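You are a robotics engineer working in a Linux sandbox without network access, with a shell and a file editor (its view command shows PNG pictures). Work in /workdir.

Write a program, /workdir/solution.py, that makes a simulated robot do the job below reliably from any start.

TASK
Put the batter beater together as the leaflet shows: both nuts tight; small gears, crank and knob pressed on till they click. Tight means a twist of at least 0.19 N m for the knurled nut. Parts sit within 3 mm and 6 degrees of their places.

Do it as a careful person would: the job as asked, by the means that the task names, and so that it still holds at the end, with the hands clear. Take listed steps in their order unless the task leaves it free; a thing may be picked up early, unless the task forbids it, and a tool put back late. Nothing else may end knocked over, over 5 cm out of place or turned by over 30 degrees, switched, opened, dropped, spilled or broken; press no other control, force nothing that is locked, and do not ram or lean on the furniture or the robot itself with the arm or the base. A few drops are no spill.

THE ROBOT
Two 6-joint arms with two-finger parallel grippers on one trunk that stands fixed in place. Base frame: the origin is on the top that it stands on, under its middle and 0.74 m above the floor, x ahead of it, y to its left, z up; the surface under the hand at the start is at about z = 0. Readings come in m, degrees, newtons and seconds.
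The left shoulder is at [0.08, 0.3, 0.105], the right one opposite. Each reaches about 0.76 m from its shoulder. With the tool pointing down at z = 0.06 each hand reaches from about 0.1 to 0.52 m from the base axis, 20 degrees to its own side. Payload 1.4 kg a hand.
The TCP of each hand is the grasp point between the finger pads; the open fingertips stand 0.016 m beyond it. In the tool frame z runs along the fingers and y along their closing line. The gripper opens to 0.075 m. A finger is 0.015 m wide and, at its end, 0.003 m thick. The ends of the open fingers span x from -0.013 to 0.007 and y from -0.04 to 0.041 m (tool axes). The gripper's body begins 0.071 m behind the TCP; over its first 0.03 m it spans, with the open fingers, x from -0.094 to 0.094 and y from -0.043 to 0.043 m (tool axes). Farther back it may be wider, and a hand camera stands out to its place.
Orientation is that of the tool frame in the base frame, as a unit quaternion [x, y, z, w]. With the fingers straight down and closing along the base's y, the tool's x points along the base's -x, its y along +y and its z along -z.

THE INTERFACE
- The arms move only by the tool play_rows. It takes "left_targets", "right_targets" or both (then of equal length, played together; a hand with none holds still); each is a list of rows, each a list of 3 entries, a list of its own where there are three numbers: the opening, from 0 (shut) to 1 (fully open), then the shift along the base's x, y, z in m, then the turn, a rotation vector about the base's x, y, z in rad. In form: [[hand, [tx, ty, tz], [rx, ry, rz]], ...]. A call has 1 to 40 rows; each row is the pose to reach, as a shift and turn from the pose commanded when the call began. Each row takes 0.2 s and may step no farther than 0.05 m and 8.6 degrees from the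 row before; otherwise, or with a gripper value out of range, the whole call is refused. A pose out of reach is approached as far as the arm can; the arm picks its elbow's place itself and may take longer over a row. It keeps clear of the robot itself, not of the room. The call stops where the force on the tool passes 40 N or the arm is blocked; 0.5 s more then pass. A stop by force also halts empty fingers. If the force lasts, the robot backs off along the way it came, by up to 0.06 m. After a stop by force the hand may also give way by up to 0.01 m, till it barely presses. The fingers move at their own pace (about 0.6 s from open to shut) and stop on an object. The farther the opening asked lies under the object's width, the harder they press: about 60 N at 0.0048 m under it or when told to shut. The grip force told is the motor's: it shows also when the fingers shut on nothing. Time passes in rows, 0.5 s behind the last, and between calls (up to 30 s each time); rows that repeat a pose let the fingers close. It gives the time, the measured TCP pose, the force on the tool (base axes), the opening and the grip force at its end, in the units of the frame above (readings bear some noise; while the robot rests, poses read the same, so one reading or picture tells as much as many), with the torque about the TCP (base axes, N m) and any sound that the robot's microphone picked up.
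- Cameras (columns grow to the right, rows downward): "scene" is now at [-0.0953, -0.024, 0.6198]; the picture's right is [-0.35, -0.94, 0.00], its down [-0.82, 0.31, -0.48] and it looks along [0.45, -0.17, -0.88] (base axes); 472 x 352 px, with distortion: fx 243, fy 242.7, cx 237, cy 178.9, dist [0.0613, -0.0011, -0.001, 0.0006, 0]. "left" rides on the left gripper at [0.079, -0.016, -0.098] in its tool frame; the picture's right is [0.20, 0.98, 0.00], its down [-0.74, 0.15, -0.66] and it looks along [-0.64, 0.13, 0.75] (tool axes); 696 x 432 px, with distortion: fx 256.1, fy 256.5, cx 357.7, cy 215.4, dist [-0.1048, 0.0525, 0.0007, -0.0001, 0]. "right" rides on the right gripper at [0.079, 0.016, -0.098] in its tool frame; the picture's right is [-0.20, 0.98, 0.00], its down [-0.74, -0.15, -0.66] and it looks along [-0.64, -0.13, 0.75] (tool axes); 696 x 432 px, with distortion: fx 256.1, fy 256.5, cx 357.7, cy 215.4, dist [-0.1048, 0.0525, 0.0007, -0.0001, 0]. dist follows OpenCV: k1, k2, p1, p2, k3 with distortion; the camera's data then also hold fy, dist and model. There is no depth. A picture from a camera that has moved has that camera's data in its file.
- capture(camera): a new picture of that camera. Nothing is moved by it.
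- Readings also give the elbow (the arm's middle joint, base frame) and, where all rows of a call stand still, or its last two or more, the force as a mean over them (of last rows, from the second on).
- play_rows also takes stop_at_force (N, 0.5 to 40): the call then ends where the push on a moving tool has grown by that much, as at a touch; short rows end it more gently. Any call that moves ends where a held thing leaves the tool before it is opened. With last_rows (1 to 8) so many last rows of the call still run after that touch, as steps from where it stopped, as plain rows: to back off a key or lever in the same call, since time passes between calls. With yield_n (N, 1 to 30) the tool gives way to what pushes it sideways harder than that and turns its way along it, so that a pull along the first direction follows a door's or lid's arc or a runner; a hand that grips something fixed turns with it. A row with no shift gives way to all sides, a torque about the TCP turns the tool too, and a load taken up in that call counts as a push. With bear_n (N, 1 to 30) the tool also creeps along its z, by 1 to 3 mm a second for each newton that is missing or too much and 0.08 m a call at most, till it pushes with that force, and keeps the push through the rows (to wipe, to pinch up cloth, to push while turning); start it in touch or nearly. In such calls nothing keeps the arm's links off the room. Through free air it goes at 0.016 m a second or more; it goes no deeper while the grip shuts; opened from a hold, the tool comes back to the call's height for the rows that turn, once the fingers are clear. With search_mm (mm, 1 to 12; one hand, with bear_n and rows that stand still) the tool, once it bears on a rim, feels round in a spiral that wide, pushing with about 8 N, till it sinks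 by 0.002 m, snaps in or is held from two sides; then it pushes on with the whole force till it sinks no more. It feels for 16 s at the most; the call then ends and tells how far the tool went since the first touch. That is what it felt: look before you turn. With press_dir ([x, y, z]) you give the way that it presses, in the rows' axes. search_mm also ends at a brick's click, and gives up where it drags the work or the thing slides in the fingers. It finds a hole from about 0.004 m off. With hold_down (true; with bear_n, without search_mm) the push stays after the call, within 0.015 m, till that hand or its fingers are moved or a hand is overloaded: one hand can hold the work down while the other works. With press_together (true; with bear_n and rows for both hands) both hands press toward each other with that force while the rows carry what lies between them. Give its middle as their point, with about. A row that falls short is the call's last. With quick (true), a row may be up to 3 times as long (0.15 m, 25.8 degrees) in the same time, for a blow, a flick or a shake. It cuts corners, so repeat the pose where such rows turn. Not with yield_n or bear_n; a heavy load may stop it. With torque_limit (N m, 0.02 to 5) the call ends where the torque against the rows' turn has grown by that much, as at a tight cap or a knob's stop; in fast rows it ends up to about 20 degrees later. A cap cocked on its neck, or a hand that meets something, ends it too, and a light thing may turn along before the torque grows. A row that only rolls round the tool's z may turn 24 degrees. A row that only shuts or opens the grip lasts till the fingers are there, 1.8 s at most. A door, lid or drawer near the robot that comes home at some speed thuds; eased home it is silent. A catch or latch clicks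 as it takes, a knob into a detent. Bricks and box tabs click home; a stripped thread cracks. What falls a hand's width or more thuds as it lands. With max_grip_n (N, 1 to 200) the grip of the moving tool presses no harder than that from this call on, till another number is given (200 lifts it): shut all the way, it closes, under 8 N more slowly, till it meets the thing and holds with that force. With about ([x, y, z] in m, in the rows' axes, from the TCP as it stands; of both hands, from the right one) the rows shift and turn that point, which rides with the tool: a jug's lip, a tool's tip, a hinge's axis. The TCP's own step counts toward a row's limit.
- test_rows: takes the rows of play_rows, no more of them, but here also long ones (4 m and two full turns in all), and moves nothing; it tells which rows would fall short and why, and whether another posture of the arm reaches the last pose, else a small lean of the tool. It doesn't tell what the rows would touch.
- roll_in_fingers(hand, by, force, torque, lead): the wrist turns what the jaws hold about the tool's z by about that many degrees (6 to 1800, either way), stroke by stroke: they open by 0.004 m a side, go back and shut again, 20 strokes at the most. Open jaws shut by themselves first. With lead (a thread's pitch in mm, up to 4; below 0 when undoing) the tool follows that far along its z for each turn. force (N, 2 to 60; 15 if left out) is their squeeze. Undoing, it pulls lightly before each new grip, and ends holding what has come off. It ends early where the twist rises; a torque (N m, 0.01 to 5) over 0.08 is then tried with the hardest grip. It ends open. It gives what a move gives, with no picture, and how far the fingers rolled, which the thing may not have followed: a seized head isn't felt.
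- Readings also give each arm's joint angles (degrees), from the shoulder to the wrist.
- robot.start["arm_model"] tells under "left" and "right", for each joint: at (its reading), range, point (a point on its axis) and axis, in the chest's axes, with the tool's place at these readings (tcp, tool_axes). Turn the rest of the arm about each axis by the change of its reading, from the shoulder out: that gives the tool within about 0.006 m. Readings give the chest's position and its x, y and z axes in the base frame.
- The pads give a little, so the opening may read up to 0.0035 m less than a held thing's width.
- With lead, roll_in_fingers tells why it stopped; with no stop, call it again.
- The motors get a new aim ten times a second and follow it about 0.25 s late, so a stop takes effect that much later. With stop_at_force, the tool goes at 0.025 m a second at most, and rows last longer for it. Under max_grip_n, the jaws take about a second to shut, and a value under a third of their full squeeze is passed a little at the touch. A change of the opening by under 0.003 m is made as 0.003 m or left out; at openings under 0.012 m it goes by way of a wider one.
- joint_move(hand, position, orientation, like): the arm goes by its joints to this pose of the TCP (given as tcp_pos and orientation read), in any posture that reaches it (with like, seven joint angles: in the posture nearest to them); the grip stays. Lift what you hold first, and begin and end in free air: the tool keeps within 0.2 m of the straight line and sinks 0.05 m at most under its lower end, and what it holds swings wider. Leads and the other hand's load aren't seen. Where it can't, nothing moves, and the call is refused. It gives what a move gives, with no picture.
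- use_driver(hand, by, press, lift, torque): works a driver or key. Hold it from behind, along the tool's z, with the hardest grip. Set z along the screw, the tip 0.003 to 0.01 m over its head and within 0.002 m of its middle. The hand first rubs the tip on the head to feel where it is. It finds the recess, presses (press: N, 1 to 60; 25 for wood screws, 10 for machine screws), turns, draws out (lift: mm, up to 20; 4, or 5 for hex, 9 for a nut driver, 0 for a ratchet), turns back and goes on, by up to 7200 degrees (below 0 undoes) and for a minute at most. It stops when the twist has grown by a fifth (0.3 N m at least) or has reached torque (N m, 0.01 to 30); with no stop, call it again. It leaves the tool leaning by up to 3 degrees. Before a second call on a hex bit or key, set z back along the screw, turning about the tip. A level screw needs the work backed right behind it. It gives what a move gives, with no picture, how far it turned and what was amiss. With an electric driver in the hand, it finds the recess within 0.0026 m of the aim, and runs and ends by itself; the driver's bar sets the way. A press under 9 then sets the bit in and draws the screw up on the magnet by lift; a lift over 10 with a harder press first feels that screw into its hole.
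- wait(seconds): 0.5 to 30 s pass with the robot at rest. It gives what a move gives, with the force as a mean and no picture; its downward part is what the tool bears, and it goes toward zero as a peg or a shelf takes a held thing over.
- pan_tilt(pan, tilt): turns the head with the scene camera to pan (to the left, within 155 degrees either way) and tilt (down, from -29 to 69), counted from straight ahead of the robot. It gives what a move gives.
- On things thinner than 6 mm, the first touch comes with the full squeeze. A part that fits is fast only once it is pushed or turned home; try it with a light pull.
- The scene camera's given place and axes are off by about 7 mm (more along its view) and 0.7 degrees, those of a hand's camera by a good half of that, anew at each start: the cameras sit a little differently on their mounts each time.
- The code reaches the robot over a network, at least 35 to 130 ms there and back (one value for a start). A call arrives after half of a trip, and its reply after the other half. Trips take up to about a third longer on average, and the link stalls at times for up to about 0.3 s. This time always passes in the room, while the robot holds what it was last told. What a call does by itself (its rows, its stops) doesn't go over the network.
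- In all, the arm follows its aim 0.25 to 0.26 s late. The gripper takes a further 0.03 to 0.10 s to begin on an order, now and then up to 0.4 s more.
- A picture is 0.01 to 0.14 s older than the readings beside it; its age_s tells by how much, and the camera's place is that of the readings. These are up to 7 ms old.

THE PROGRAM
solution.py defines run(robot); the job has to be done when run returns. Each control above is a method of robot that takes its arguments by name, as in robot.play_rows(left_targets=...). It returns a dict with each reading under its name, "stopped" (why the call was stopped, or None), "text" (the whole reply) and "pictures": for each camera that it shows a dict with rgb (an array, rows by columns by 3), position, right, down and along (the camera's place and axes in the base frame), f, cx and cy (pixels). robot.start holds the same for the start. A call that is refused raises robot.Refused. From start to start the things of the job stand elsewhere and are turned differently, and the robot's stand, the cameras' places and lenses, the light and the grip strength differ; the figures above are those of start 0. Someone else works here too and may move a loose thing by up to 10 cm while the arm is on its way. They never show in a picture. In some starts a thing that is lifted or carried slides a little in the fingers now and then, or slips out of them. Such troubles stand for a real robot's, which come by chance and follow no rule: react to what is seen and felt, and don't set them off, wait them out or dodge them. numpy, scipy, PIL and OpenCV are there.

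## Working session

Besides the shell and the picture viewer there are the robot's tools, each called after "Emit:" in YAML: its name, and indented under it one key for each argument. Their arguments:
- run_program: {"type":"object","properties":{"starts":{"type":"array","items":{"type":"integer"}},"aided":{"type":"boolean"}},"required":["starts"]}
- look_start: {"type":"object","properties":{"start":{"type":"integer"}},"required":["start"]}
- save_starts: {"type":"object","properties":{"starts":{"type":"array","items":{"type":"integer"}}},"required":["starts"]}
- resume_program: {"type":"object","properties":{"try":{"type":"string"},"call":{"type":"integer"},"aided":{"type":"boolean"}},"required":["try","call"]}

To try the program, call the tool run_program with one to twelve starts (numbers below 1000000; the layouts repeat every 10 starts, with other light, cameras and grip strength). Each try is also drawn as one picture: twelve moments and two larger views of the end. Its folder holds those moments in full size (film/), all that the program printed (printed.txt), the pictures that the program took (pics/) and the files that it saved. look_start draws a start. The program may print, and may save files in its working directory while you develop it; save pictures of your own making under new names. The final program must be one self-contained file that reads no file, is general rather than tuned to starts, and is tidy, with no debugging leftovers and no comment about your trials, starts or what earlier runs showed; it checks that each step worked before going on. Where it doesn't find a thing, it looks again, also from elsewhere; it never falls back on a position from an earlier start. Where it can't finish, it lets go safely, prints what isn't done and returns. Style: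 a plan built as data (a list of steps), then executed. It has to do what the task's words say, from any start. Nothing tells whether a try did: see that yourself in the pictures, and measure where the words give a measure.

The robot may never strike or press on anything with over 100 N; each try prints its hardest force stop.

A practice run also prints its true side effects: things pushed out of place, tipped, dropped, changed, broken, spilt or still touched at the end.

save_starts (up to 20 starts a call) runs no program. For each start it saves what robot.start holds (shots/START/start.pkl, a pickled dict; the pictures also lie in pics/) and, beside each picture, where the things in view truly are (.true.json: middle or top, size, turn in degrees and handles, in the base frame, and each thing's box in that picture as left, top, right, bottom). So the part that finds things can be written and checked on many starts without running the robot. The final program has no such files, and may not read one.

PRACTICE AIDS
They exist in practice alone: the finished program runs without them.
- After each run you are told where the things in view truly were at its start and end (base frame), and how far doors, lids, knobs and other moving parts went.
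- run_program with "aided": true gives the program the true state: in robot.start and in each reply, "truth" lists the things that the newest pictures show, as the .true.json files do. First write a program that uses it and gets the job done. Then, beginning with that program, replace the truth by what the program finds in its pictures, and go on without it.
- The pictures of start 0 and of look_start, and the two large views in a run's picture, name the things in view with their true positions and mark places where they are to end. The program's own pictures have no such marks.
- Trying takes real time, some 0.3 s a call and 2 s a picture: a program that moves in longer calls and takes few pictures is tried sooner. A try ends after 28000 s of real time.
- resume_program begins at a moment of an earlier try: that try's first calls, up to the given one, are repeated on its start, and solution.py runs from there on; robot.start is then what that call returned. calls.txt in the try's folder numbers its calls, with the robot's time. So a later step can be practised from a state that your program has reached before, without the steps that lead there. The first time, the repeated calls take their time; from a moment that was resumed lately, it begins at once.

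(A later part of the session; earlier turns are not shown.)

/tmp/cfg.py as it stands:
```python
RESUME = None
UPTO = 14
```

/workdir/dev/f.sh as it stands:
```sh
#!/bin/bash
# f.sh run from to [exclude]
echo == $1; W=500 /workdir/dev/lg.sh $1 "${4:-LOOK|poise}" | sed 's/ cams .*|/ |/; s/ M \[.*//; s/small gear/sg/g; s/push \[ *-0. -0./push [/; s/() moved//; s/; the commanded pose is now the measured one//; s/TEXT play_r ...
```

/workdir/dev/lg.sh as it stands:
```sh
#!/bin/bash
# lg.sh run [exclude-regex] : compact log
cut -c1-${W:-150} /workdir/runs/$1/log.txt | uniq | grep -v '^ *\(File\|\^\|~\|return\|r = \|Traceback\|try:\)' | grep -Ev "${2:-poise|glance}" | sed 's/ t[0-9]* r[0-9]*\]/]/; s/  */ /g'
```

View /workdir/runs/029_start44/film.png

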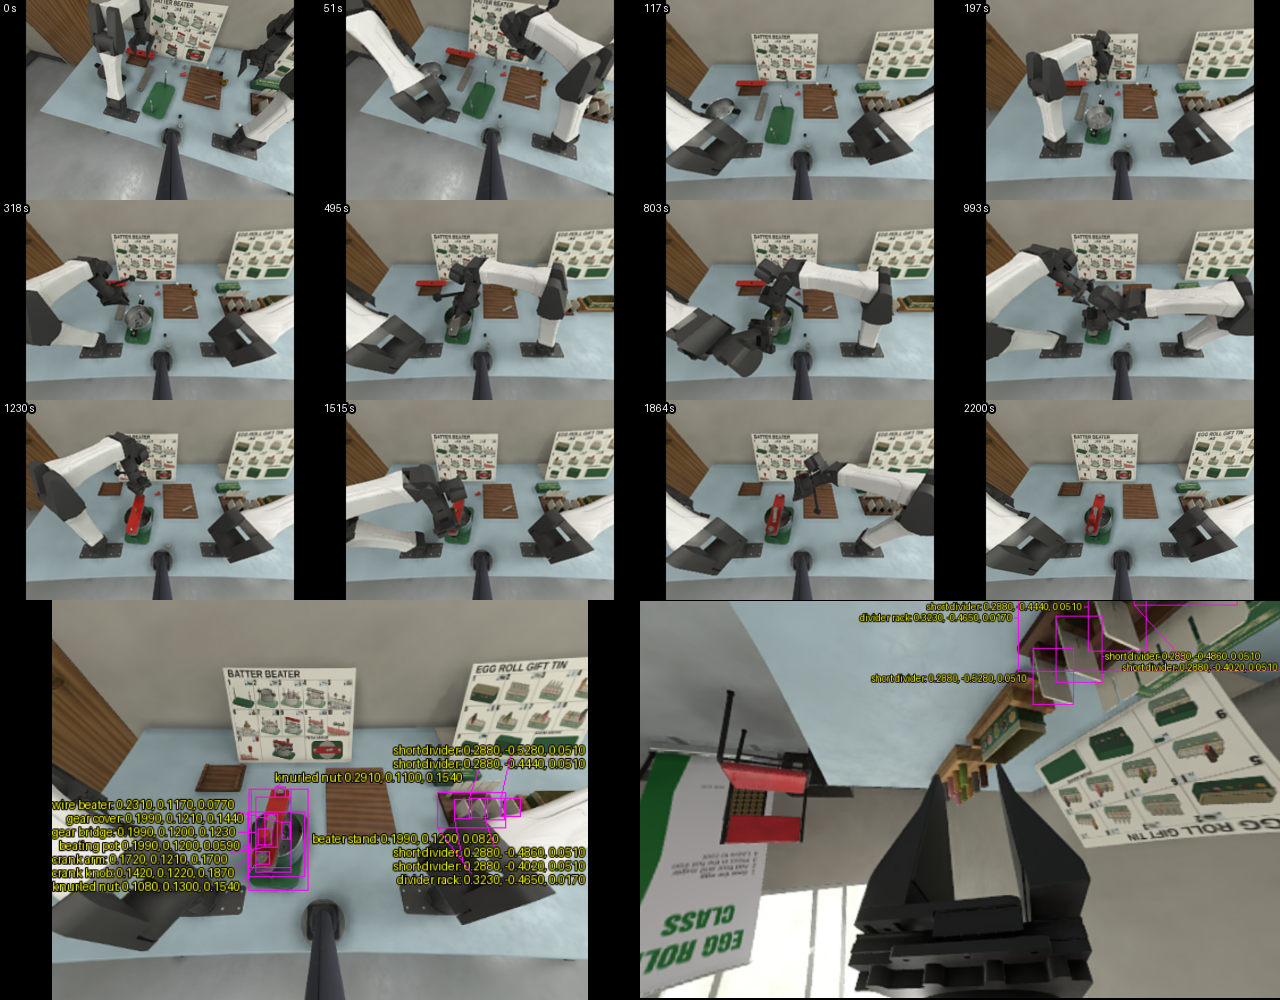

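```bash
cd /workdir && C=170 dev/f.sh 029_start44 905 1078 'poise|dip '
```

```text
== 029_start44
[907] glance crank 1.46 moved [ 0.3 0.6 -0.2] [-0.6 -0.8 -0.6] | sta0.64 pot1.18 bea0.66 bea0.12 bri0.84 sma0.07 sma0.00 dri0.82 sle0.60 sle0.00 cov1.18 nut0.64 nut0.00
[907] CHECK crank True [ 0.3 0.6 -0.2] [-0.6 -0.8 -0.6] 
[907] SAVED crank
[907] STEP knob
[907] TAKE knob right p70 w25.4 c2.6 at [412.1 36. 11.7] up 0.17
[913] glance knob 1.33 moved [-0.9 0.2 0.2] [-0.8 -0.4 0.2] | 
[920] took gap 24.0 N 58.2 off [ 2. -0.1 -0.6] [-0.4 -0. -0.5]
[922] glance knob 1.26 moved [ 1.5 0.3 -2.8] [-0.4 0.3 1.5] | 
[928] glance knob 1.25 moved [-0.8 -0.3 1. ] [-0.4 -1.4 0.4] | sta0.50 pot1.02 bea0.04 bea0.00 bri0.75 sma0.00 sma0.00 dri0.39 sle0.33 sle0.34 cov0.97 nut0.67 nut0.84 cra
[933] glance knob 1.19 moved [-0.2 -0.2 0.4] [-0.2 0.6 0.2] | sta0.52 pot1.00 bea0.07 bea0.22 bri0.72 sma0.00 sma0.00 dri0.36 sle0.32 sle0.36 cov0.94 nut0.62 nut0.87 cra1
[938] glance knob 1.24 moved [ 0. -0.1 0. ] [-0. -0.1 0. ] | sta0.52 pot1.02 bea0.14 bea0.23 bri0.72 sma0.00 sma0.00 dri0.40 sle0.32 sle0.39 cov0.94 nut0.65 nut0.89 cra1.
[941] height 11.9 of 18.7 [ 0.1 -1.1 11.9] [ 0.7 0.1 -0.1]
[943] push [ -5.]  [0.3 0.2 0.7] F [-1.6, 2.7, 4.4]
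[943] height 7.0 of 18.7 [-0.3 -1.7 7. ] [-0.8 0.4 0.1]
[944] push [ -8.]  [-0.9 0.3 -0.4] F [-1.5, 0.3, 6.6]
[944] height 6.6 of 18.7 [ 0.6 -2. 6.6] [-0.6 0.5 0.3]
[945] push [ -11.]  [-0.3 -0.4 0.1] F [-1.5, 1.0, 8.1]
[945] height 6.6 of 18.7 [ 0.9 -1.7 6.6] [-0.5 0.5 0.4]
[946] push [ -14.]  [-1.2 -0.8 -0.9] F [-1.0, 0.1, 11.1]
[946] height 5.7 of 18.7 [ 2.1 -0.9 5.7] [-0. 0.7 0.6]
[947] push [ -17.]  [ 0.1 -0.2 0. ] F [-0.8, -0.2, 15.0]
[947] height 5.7 of 18.7 [ 2. -0.7 5.7] [0.1 0.9 0.7]
[948]  stops so far: 1 / stopped in row 4 (right hand): the arm was blocked
[948] PRINT knob: the right arm was stopped: stopped in row 4 (right hand): the arm was blocked <put_on>fasten>press>push>play>play
[949]  stops so far: 1
[949] push [ -2.]  [ -2.7 -2.5 -11.4] F [-0.6, -2.1, 1.1]
[951] STEP knob
[953] glance knob 1.34 moved [-0.3 -0.2 1.2] [-0.1 1. 0. ] | sta0.53 pot1.07 bea0.14 bea0.07 bri0.74 sma0.00 sma0.00 dri0.42 sle0.32 sle0.44 cov1.00 nut0.66 nut0.96 cra1.
[953] CHECK knob True [-0.3 -0.2 1.2] [-0.1 1. 0. ] 
[953] TAKE knob left p20 w25.4 c2.6 at [131.6 124.2 189.4] up 1.00
[959] glance knob 1.02 moved [ 1.7 -0.1 0.9] [1.5 0.4 0. ] | sta0.51 pot0.79 bea0.33 bea0.38 bri0.76 sma0.00 sma0.00 dri0.00 sle0.00 sle0.00 cov0.92 nut0.53 nut1.01 cra1.
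[959] glance knob 1.02 moved [ 2.1 -0.2 0.9] [1.7 0.4 0. ] | sta0.52 pot0.78 bea0.33 bea0.39 bri0.76 sma0.00 sma0.00 dri0.00 sle0.00 sle0.00 cov0.92 nut0.54 nut1.01 cra1.
[959] glance knob 1.01 moved [ 2.2 -0.3 0.9] [1.7 0.5 0. ] | sta0.51 pot0.78 bea0.33 bea0.39 bri0.76 sma0.00 sma0.00 dri0.00 sle0.00 sle0.00 cov0.92 nut0.54 nut1.01 cra1.
[965] took gap 24.0 N 58.3 off [ 1.4 -0. -1.8] [-0.4 -0.3 0.2]
[969] glance knob 1.13 moved [0.6 0.1 1.3] [ 0.3 -2.4 -0.1] | sta0.79 pot1.01 bea0.68 bea0.80 bri0.90 sma0.00 sma0.00 dri0.37 sle0.33 sle0.87 cov1.07 nut0.63 nut1.06 cra1
[969] glance knob 1.14 moved [0.7 0.1 1.3] [ 0.5 -2.7 0.1] | sta0.79 pot1.01 bea0.68 bea0.80 bri0.90 sma0.00 sma0.00 dri0.37 sle0.33 sle0.87 cov1.07 nut0.63 nut1.06 cra1.
[969] glance knob 1.14 moved [0.7 0.1 1.3] [ 0.7 -2.7 0.7] | sta0.79 pot1.01 bea0.68 bea0.80 bri0.90 sma0.00 sma0.00 dri0.37 sle0.34 sle0.87 cov1.07 nut0.63 nut1.06 cra1.
[970] push [ -5.]  [ 0.4 0.3 -0.6] F [-0.6, -0.5, 1.2]
[970] height 1.0 of 18.7 [-0.5 -0. 1. ] [1.6 0.3 0.4]
[971] push [ -8.]  [-1.8 0. -0.1] F [-2.0, 0.2, 2.8]
[971] height 0.8 of 18.7 [ 1.3 -0.1 0.8] [ 1.7 -0.6 0.7]
[972] push [ -11.]  [-0.2 -0.3 -0.1] F [-2.5, 0.2, 6.7]
[972] height 0.7 of 18.7 [1.6 0.3 0.7] [ 1.8 -1.1 1. ]
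[973] push [ -14.]  [-0.4 -0.1 0.1] F [-1.1, -0.8, 9.2]
[973] height 0.8 of 18.7 [2. 0.4 0.8] [ 1.9 -1.4 1.1]
[974] push [ -17.]  [ 0.1 0.3 -1. ] F [-0.7, 1.0, 9.3]
[974] height -0.2 of 18.7 [ 1.9 0.1 -0.2] [ 1.5 -1.8 1.2]
[975] push [ -20.]  [-0.1 -0.6 -0.2] F [-2.2, -0.4, 13.7]
[975] height -0.4 of 18.7 [ 2. 0.7 -0.4] [ 1.6 -2.1 1.2]
[976] push [ -23.]  [-0.2 -0.1 0.1] F [-3.0, 0.1, 16.1]
[976] height -0.3 of 18.7 [ 2.3 0.8 -0.3] [ 1.3 -2.3 1.1]
[977] push [ -26.]  [-0.3 0.2 -0.1] F [-3.1, 1.1, 17.8]
[977] height -0.4 of 18.7 [ 2.5 0.5 -0.4] [ 1.2 -2.5 1.1]
[978] push [ -29.]  [-1.1 0. -0.6] F [-3.5, 0.1, 19.9]
[978] height -1.0 of 18.7 [ 3.6 0.5 -1. ] [ 1. -2.7 0.9]
[979] push [ -32.]  [-0.4 0.8 -1.2] F [-3.4, 1.2, 21.4]
[979] height -2.2 of 18.7 [ 4. -0.3 -2.2] [ 0.6 -3.1 0.9]
[980] push [ -35.]  [-1. 0.2 -0.1] F [-4.4, -0.2, 24.9]
[980] height -2.2 of 18.7 [ 5. -0.5 -2.3] [ 0.5 -3.3 0.7]
[981] push [ -38.]  [-1.5 0.4 -0.5] F [-4.5, -0.5, 25.6]
[981] height -2.7 of 18.7 [ 6.5 -1. -2.8] [ 0.2 -3.6 0.5]
[982] push [ -41.]  [-1.4 0.4 -0.7] F [-5.1, -1.3, 28.9]
[982] height -3.4 of 18.7 [ 7.8 -1.4 -3.5] [-0.2 -3.9 0.1]
[982] PRINT knob: the knob does not click <fasten>press
[983] push [ -2.]  [ 4. -0.3 2.8] F [-1.8, 1.6, 0.8]
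[985] STEP knob
[987] glance knob 1.14 moved [ 0.3 -0.3 1.8] [-0.8 1.3 0. ] | sta0.76 pot0.93 bea0.67 bea0.61 bri0.85 sma0.00 sma0.00 dri0.40 sle0.33 sle0.94 cov1.03 nut0.70 nut1.05 cra1
[987] CHECK knob True [ 0.3 -0.3 1.8] [-0.8 1.3 -0. ] 
[987] TAKE knob left p30 w25.4 c3.4 at [133.6 124.5 190.2] up 1.00
[993] glance knob 1.15 moved [0.1 0.9 0.8] [-0.2 -0.1 0. ] | sta0.39 pot0.56 bea0.42 bea0.00 bri0.57 sma0.00 sma0.00 dri0.06 sle0.00 sle0.00 cov0.97 nut0.38 nut0.98 cra1.
[993] glance knob 1.15 moved [0.1 1.1 0.8] [-0.2 -0.2 0. ] | sta0.39 pot0.56 bea0.42 bea0.00 bri0.57 sma0.00 sma0.00 dri0.05 sle0.00 sle0.00 cov0.97 nut0.38 nut0.98 cra1.
[993] glance knob 1.15 moved [0.1 1.1 0.8] [-0.2 -0.2 0. ] | sta0.39 pot0.56 bea0.42 bea0.00 bri0.57 sma0.00 sma0.00 dri0.05 sle0.00 sle0.00 cov0.97 nut0.38 nut0.98 cra1.
[999] took gap 24.0 N 57.8 off [ 1. -0.1 -2.5] [-0.6 -0.5 0.1]
[1003] glance knob 1.20 moved [ 0.4 -0.1 2.3] [ 0.5 0.2 -0.3] | sta0.73 pot1.01 bea0.50 bea0.75 bri0.75 sma0.00 sma0.00 dri0.32 sle0.00 sle0.61 cov1.02 nut0.63 nut0.98 cr
[1004] push [ -5.]  [-0.5 0.4 -0.2] F [-2.7, 0.9, 0.8]
[1004] height 1.4 of 18.7 [ 1.1 -0.4 1.4] [-0.7 0.2 0.5]
[1005] push [ -8.]  [-1.5 0.3 -0.1] F [-0.9, -0.3, 5.6]
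[1005] height 1.3 of 18.7 [ 2.6 -0.7 1.3] [-0.6 -0.6 0.8]
[1006] push [ -11.]  [-0.7 -0.5 0.2] F [-1.6, -1.0, 7.7]
[1006] height 1.5 of 18.7 [ 3.3 -0.3 1.4] [-0.5 -1. 0.8]
[1007] push [ -14.]  [-0.9 0.5 -1.9] F [-2.1, -0.6, 8.0]
[1007] height -0.5 of 18.7 [ 4.2 -0.8 -0.5] [-1.1 -1.7 0.4]
[1008] push [ -17.]  [-0.6 0.1 0. ] F [-2.8, -1.4, 11.7]
[1008] height -0.5 of 18.7 [ 4.7 -0.9 -0.5] [-1. -1.9 0.4]
[1009] push [ -20.]  [-0.4 -0.2 0.2] F [-2.0, -2.2, 13.9]
[1009] height -0.2 of 18.7 [ 5.2 -0.7 -0.3] [-0.9 -2. -0.1]
[1010] push [ -23.]  [-1.1 -0.1 -0.2] F [-2.1, -2.1, 16.5]
[1010] height -0.4 of 18.7 [ 6.3 -0.7 -0.5] [-1. -2.3 -0.5]
[1011] push [ -26.]  [-1.3 0.8 -0.8] F [-3.3, -0.7, 17.2]
[1011] height -1.2 of 18.7 [ 7.5 -1.5 -1.3] [-1.2 -2.8 -1. ]
[1012] push [ -29.]  [-1.9 0.9 -1.4] F [-4.3, -1.2, 19.3]
[1012] height -2.6 of 18.7 [ 9.4 -2.5 -2.8] [-1.6 -3.2 -1.8]
[1012] PRINT knob: the knob does not click <fasten>press
[1013] push [ -2.]  [5.4 0.5 2.8] F [-1.1, 0.5, 1.2]
[1015] STEP knob
[1017] glance knob 1.19 moved [ 0.5 -0.1 1.5] [-0.3 1.3 0. ] | sta0.70 pot0.96 bea0.38 bea0.27 bri0.75 sma0.00 sma0.00 dri0.38 sle0.03 sle0.66 cov1.08 nut0.65 nut1.09 cra
[1017] CHECK knob True [ 0.5 -0.1 1.5] [-0.3 1.3 -0. ] 
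[1017] TAKE knob left p20 w25.4 c4.3 at [133.5 125.2 189.7] up 1.00
[1023] glance knob 0.83 moved [0.4 0. 0.7] [0.8 0.2 0. ] | sta0.58 pot0.81 bea0.12 bea0.22 bri0.55 sma0.00 sma0.00 dri0.00 sle0.00 sle0.00 cov0.88 nut0.46 nut0.91 cra1.29
[1023] glance knob 0.83 moved [0.5 0. 0.7] [0.7 0.2 0. ] | sta0.58 pot0.81 bea0.12 bea0.22 bri0.55 sma0.00 sma0.00 dri0.00 sle0.00 sle0.00 cov0.88 nut0.46 nut0.91 cra1.29
[1023] glance knob 0.82 moved [0.5 0. 0.7] [0.8 0.2 0. ] | sta0.58 pot0.81 bea0.12 bea0.22 bri0.55 sma0.00 sma0.00 dri0.00 sle0.00 sle0.00 cov0.88 nut0.46 nut0.91 cra1.30
[1029] took gap 24.5 N 57.8 off [ 0.9 -0. -1.8] [-0.2 -0.5 -0.1]
[1033] glance knob 1.01 moved [-0.9 0.3 1.5] [ 0.9 1.2 -0.3] | sta0.84 pot1.04 bea0.79 bea0.44 bri0.86 sma0.00 sma0.00 dri0.25 sle0.23 sle0.79 cov0.97 nut0.41 nut0.96 cra
[1033] glance knob 1.00 moved [-2.1 -0.2 2.3] [-0.9 5.1 -0.2] | sta0.84 pot1.03 bea0.80 bea0.44 bri0.86 sma0.00 sma0.00 dri0.24 sle0.22 sle0.79 cov0.98 nut0.41 nut0.96 cr
[1033] glance knob 0.98 moved [-1.6 0.1 1.9] [0.7 3.1 0.8] | sta0.84 pot1.03 bea0.80 bea0.44 bri0.86 sma0.00 sma0.00 dri0.25 sle0.23 sle0.79 cov0.98 nut0.41 nut0.96 cra1.
[1034] push [ -5.]  [-0.3 -0.1 -0.1] F [-1.7, 0.0, 1.1]
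[1034] height 1.4 of 18.7 [ 0.2 -0.1 1.4] [-2.3 -1.1 0.1]
[1035] push [ -8.]  [-1.3 0.1 -0.8] F [-0.5, -0.1, 3.4]
[1035] height 0.6 of 18.7 [ 1.5 -0.2 0.6] [-2.3 -1.8 0.3]
[1036] push [ -11.]  [-0.6 -0.3 0.1] F [-2.9, 0.6, 7.4]
[1036] height 0.7 of 18.7 [2.1 0.1 0.7] [-2.2 -2.4 0.4]
[1037] push [ -14.]  [-0.7 -0.6 -0. ] F [-2.1, 0.6, 8.5]
[1037] height 0.7 of 18.7 [2.7 0.6 0.7] [-2.1 -2.7 0.4]
[1038] push [ -17.]  [-0.2 -0. -0.2] F [-3.3, 0.4, 10.4]
[1038] height 0.5 of 18.7 [2.9 0.6 0.5] [-2.2 -2.7 0.4]
[1039] push [ -20.]  [ 0.1 -0. -0.5] F [-2.9, -0.3, 13.1]
[1039] height 0.0 of 18.7 [2.8 0.7 0. ] [-2.4 -3. 0.6]
[1040] push [ -23.]  [-1. 0.6 -0.8] F [-2.3, -0.3, 13.5]
[1040] height -0.8 of 18.7 [ 3.7 -0. -0.8] [-2.8 -3.3 0.5]
[1041] push [ -26.]  [-0.5 -0. -0. ] F [-3.1, -0.5, 16.3]
[1041] height -0.8 of 18.7 [ 4.2 -0. -0.8] [-2.9 -3.5 0.4]
[1042] push [ -29.]  [-2.6 1.3 -1.4] F [-3.9, -1.3, 19.1]
[1042] height -2.2 of 18.7 [ 6.7 -1.3 -2.2] [-3.4 -4.2 0.2]
[1043] push [ -32.]  [-0.4 1.1 -1.3] F [-3.4, -0.5, 22.3]
[1043] height -3.5 of 18.7 [ 7.1 -2.4 -3.5] [-3.8 -4.4 0.2]
[1044] push [ -35.]  [-0.9 0.2 -0.3] F [-3.2, -0.2, 25.4]
[1044] height -3.8 of 18.7 [ 8. -2.6 -3.8] [-4. -4.6 0.2]
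[1045] push [ -38.]  [-0.7 0.4 -0.3] F [-2.9, 0.9, 27.4]
[1045] height -4.0 of 18.7 [ 8.6 -3. -4.1] [-4.2 -4.6 -0. ]
[1045] PRINT knob: the knob does not click <fasten>press
[1046]  heard: snap / stops so far: 1
[1046] push [ -2.]  [4.5 0.6 3.1] F [0.2, 0.2, 1.3]
[1047]  stops so far: 1
[1048] STEP knob
[1050] glance knob 1.17 moved [ 0.4 -0.2 0.5] [-2.3 1. 0. ] | sta0.83 pot1.00 bea0.82 bea0.31 bri0.79 sma0.00 sma0.00 dri0.19 sle0.21 sle0.82 cov0.92 nut0.46 nut1.04 cra1
[1050] CHECK knob True [ 0.4 -0.2 0.5] [-2.3 1. 0. ] 
[1050] TAKE knob left p40 w25.4 c4.3 at [133.7 124.6 188.9] up 1.00
[1056] glance knob 1.18 moved [0.6 2.1 0.6] [-2.1 -0. 0. ] | sta0.34 pot0.27 bea0.00 bea0.00 bri0.50 sma0.00 sma0.00 dri0.10 sle0.00 sle0.00 cov0.81 nut0.49 nut0.99 cra1.
[1062] took gap 24.7 N 57.8 off [-1.1 -0.1 -2. ] [-0.8 -0.7 0.7]
[1066] glance knob 1.17 moved [0.1 0.1 2.2] [ 0.4 -0.6 -0.3] | sta0.54 pot0.77 bea0.94 bea0.49 bri0.91 sma0.00 sma0.00 dri0.40 sle0.12 sle0.81 cov1.00 nut0.58 nut0.83 cra
[1067] push [ -5.]  [0.1 0.1 0.6] F [0.0, -1.4, 3.5]
[1067] height 1.0 of 18.7 [0.2 0.4 1. ] [-0.2 0.3 0.4]
[1068] push [ -2.]  [1. 0.3 0.1] F [-2.6, -0.5, -0.1]
[1072] glance knob 1.20 moved [ 0.3 -0. 0.3] [-0.9 2. 0. ] | sta0.54 pot0.76 bea0.34 bea0.49 bri0.85 sma0.00 sma0.00 dri0.37 sle0.00 sle0.63 cov0.92 nut0.53 nut0.98 cra1.
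[1072] CHECK knob True [ 0.3 -0. 0.3] [-0.9 2. 0. ] 
[1072] SAVED knob
```

```bash
cd /workdir && C=170 dev/f.sh 029_start47 830 885 'poise|dip |glance'; C=170 dev/f.sh 029_start40 780 850 'poise|dip |glance'
```

```text
== 029_start47
[846] height 14.4 of 18.7 [ 0.7 -0.5 14.4] [0.9 0.2 0.2]
[848] push [ -5.]  [-0.9 -0.1 -1.5] F [-0.3, -0.9, 2.9]
[848] height 1.2 of 18.7 [1.6 0.3 1.2] [ 0.1 -0. 0.3]
[849] push [ -8.]  [-1.9 1.5 -0.3] F [0.3, 1.0, 6.3]
[849] height 0.9 of 18.7 [3.3 1.9 0.9] [ 0.2 -0. 0.6]
[850] push [ -11.]  [-1.1 -0.1 -0.9] F [0.8, 1.6, 9.1]
[850] height -0.0 of 18.7 [3.3 3.1 0. ] [0.4 0.2 0.8]
[851] push [ -14.]  [-0.6 0.6 -0.3] F [0.7, 1.3, 12.5]
[851] height -0.4 of 18.7 [ 4. 3.7 -0.3] [0.4 0.2 0.9]
[852]  heard: snap / stops so far: 1 / stopped in row 4 (right hand): the arm was blocked
[852] PRINT knob: the right arm was stopped: stopped in row 4 (right hand): the arm was blocked <put_on>fasten>press>push>play>play
[853]  stops so far: 1
[853] push [ -2.]  [-0.5 -0.2 -0.5] F [0.6, -2.4, 0.4]
[855] STEP knob
[857] CHECK knob True [-0.1 -0. 0.2] [ 0.2 0.3 -0. ] 
[857] TAKE knob left p20 w25.4 c3.0 at [321.8 171.5 187.3] up 1.00
[869] took gap 24.7 N 56.2 off [-0.4 0. 0.8] [0.2 0. 0.2]
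[875] push [ -5.]  [-0.3 -0.5 0.6] F [1.3, 1.3, 5.5]
[875] height 0.8 of 18.7 [0.2 0.2 0.8] [1.8 0.2 0.5]
[876] push [ -2.]  [-0.7 -0.2 0.2] F [0.6, 1.0, 1.9]
[880] CHECK knob True [ 0.5 -0. 0.2] [ 0.9 0.2 -0. ] 
[880] SAVED knob
== 029_start40
[788] took gap 24.0 N 59.4 off [-0.6 -0. -2.2] [-0.1 -0.3 0. ]
[807] height 10.3 of 18.7 [ 1.9 0.6 10.4] [-0.2 1.5 0.4]
[807] PRINT knob: the right arm cannot go straight to where it is needed <put_on>line
[808] push [ -2.]  [-0.5 0.1 -4.6] F [-0.9, 1.0, 0.4]
[810] STEP knob
[816] CHECK knob False [-2. 1.3 3.7] [-0.2 -2.8 0. ] 
[816] TAKE knob right p20 w25.4 c2.3 at [ 313.2 -149.8 189.9] up 1.00
[828] took gap 24.3 N 59.7 off [-0.7 0. -1.1] [ 0. -0.5 0. ]
[833] push [ -5.]  [ 0.2 0.8 -0.6] F [-1.3, -1.3, 2.0]
[833] height 1.5 of 18.7 [-0.1 0.6 1.5] [-2.3 0.6 -2.2]
[834] push [ -8.]  [ 1.6 -0.4 -0.6] F [1.2, -0.3, 3.8]
[834] height 0.9 of 18.7 [1.5 0.4 0.9] [-2.6 0.4 -2. ]
[835] push [ -11.]  [ 0.8 -0.6 -0.2] F [0.4, -0.1, 9.0]
[835] height 0.6 of 18.7 [2.4 0. 0.6] [-2.6 0.5 -2.1]
[836] push [ -14.]  [ 0.6 -0.6 0.3] F [1.6, 1.0, 12.4]
[836] height 1.0 of 18.7 [ 3.1 -0.5 1. ] [-2.4 0.5 -2.3]
[837] push [ -17.]  [ 0.4 0.6 -0.5] F [0.9, 1.2, 14.0]
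[837] height 0.5 of 18.7 [3.4 0.1 0.5] [-2.5 0.9 -2.2]
[838] push [ -20.]  [-0.2 -0.1 -0.4] F [-0.5, -0.1, 16.3]
[838] height 0.1 of 18.7 [ 3.2 -0.1 0.1] [-2.8 1.3 -2.4]
[839] push [ -23.]  [-0.1 -0.6 -0.7] F [0.9, 0.0, 20.1]
[839] height -0.5 of 18.7 [ 3.2 -0.7 -0.6] [-3. 1.7 -2.5]
[840] push [ -26.]  [-0.2 -0. -4. ] F [-0.2, 0.6, 20.3]
[840] height -4.5 of 18.7 [ 2.9 -0.8 -4.5] [-3.4 2.4 -2.4]
[841]  heard: snap
[841] push [ -29.]  [-0.1 0.9 -1.2] F [1.6, 0.5, 25.3]
[841] height -5.7 of 18.7 [ 2.7 0. -5.7] [-3.4 2.8 -2.5]
[842]  
[842] push [ -2.]  [ 0.2 -0.1 4.4] F [-1.6, 0.5, -0.1]
[846] CHECK knob True [-0.3 0.2 0.8] [-1.7 0.5 -0. ] 
[846] SAVED knob
```

```bash
cd /workdir; ls; cp -r src src_029; wc -l src/*; cat dev/build.sh dev/mk.sh
```

```text
__pycache__
dev
pics
runs
shots
solution.py
src
src_027
src_028
start0
v
    94 src/a_geometry.py
   280 src/b1_solids.py
    92 src/b2_shapes.py
   152 src/c_kinematics.py
   264 src/d_vision.py
   139 src/e_calibration.py
   224 src/f_robot.py
   187 src/g_room.py
   233 src/h_finding.py
   220 src/i_planning.py
   118 src/j_looking.py
   497 src/k_job.py
    46 src/l_plan.py
  2546 total
#!/bin/bash
# build.sh [extra dev files...] -> solution.py
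cd /workdir; cat src/*.py "$@" > solution.py; python3 -m py_compile solution.py
#!/bin/bash
# mk.sh exfile UPTO [run_startS/sNNNN]
cd /workdir
if [ -n "$3" ]; then echo "RESUME = '/workdir/runs/$3.pkl'" > /tmp/cfg.py; else echo "RESUME = None" > /tmp/cfg.py; fi
echo "UPTO = $2" >> /tmp/cfg.py
dev/build.sh dev/harness.py /tmp/cfg.py dev/$1.py
```

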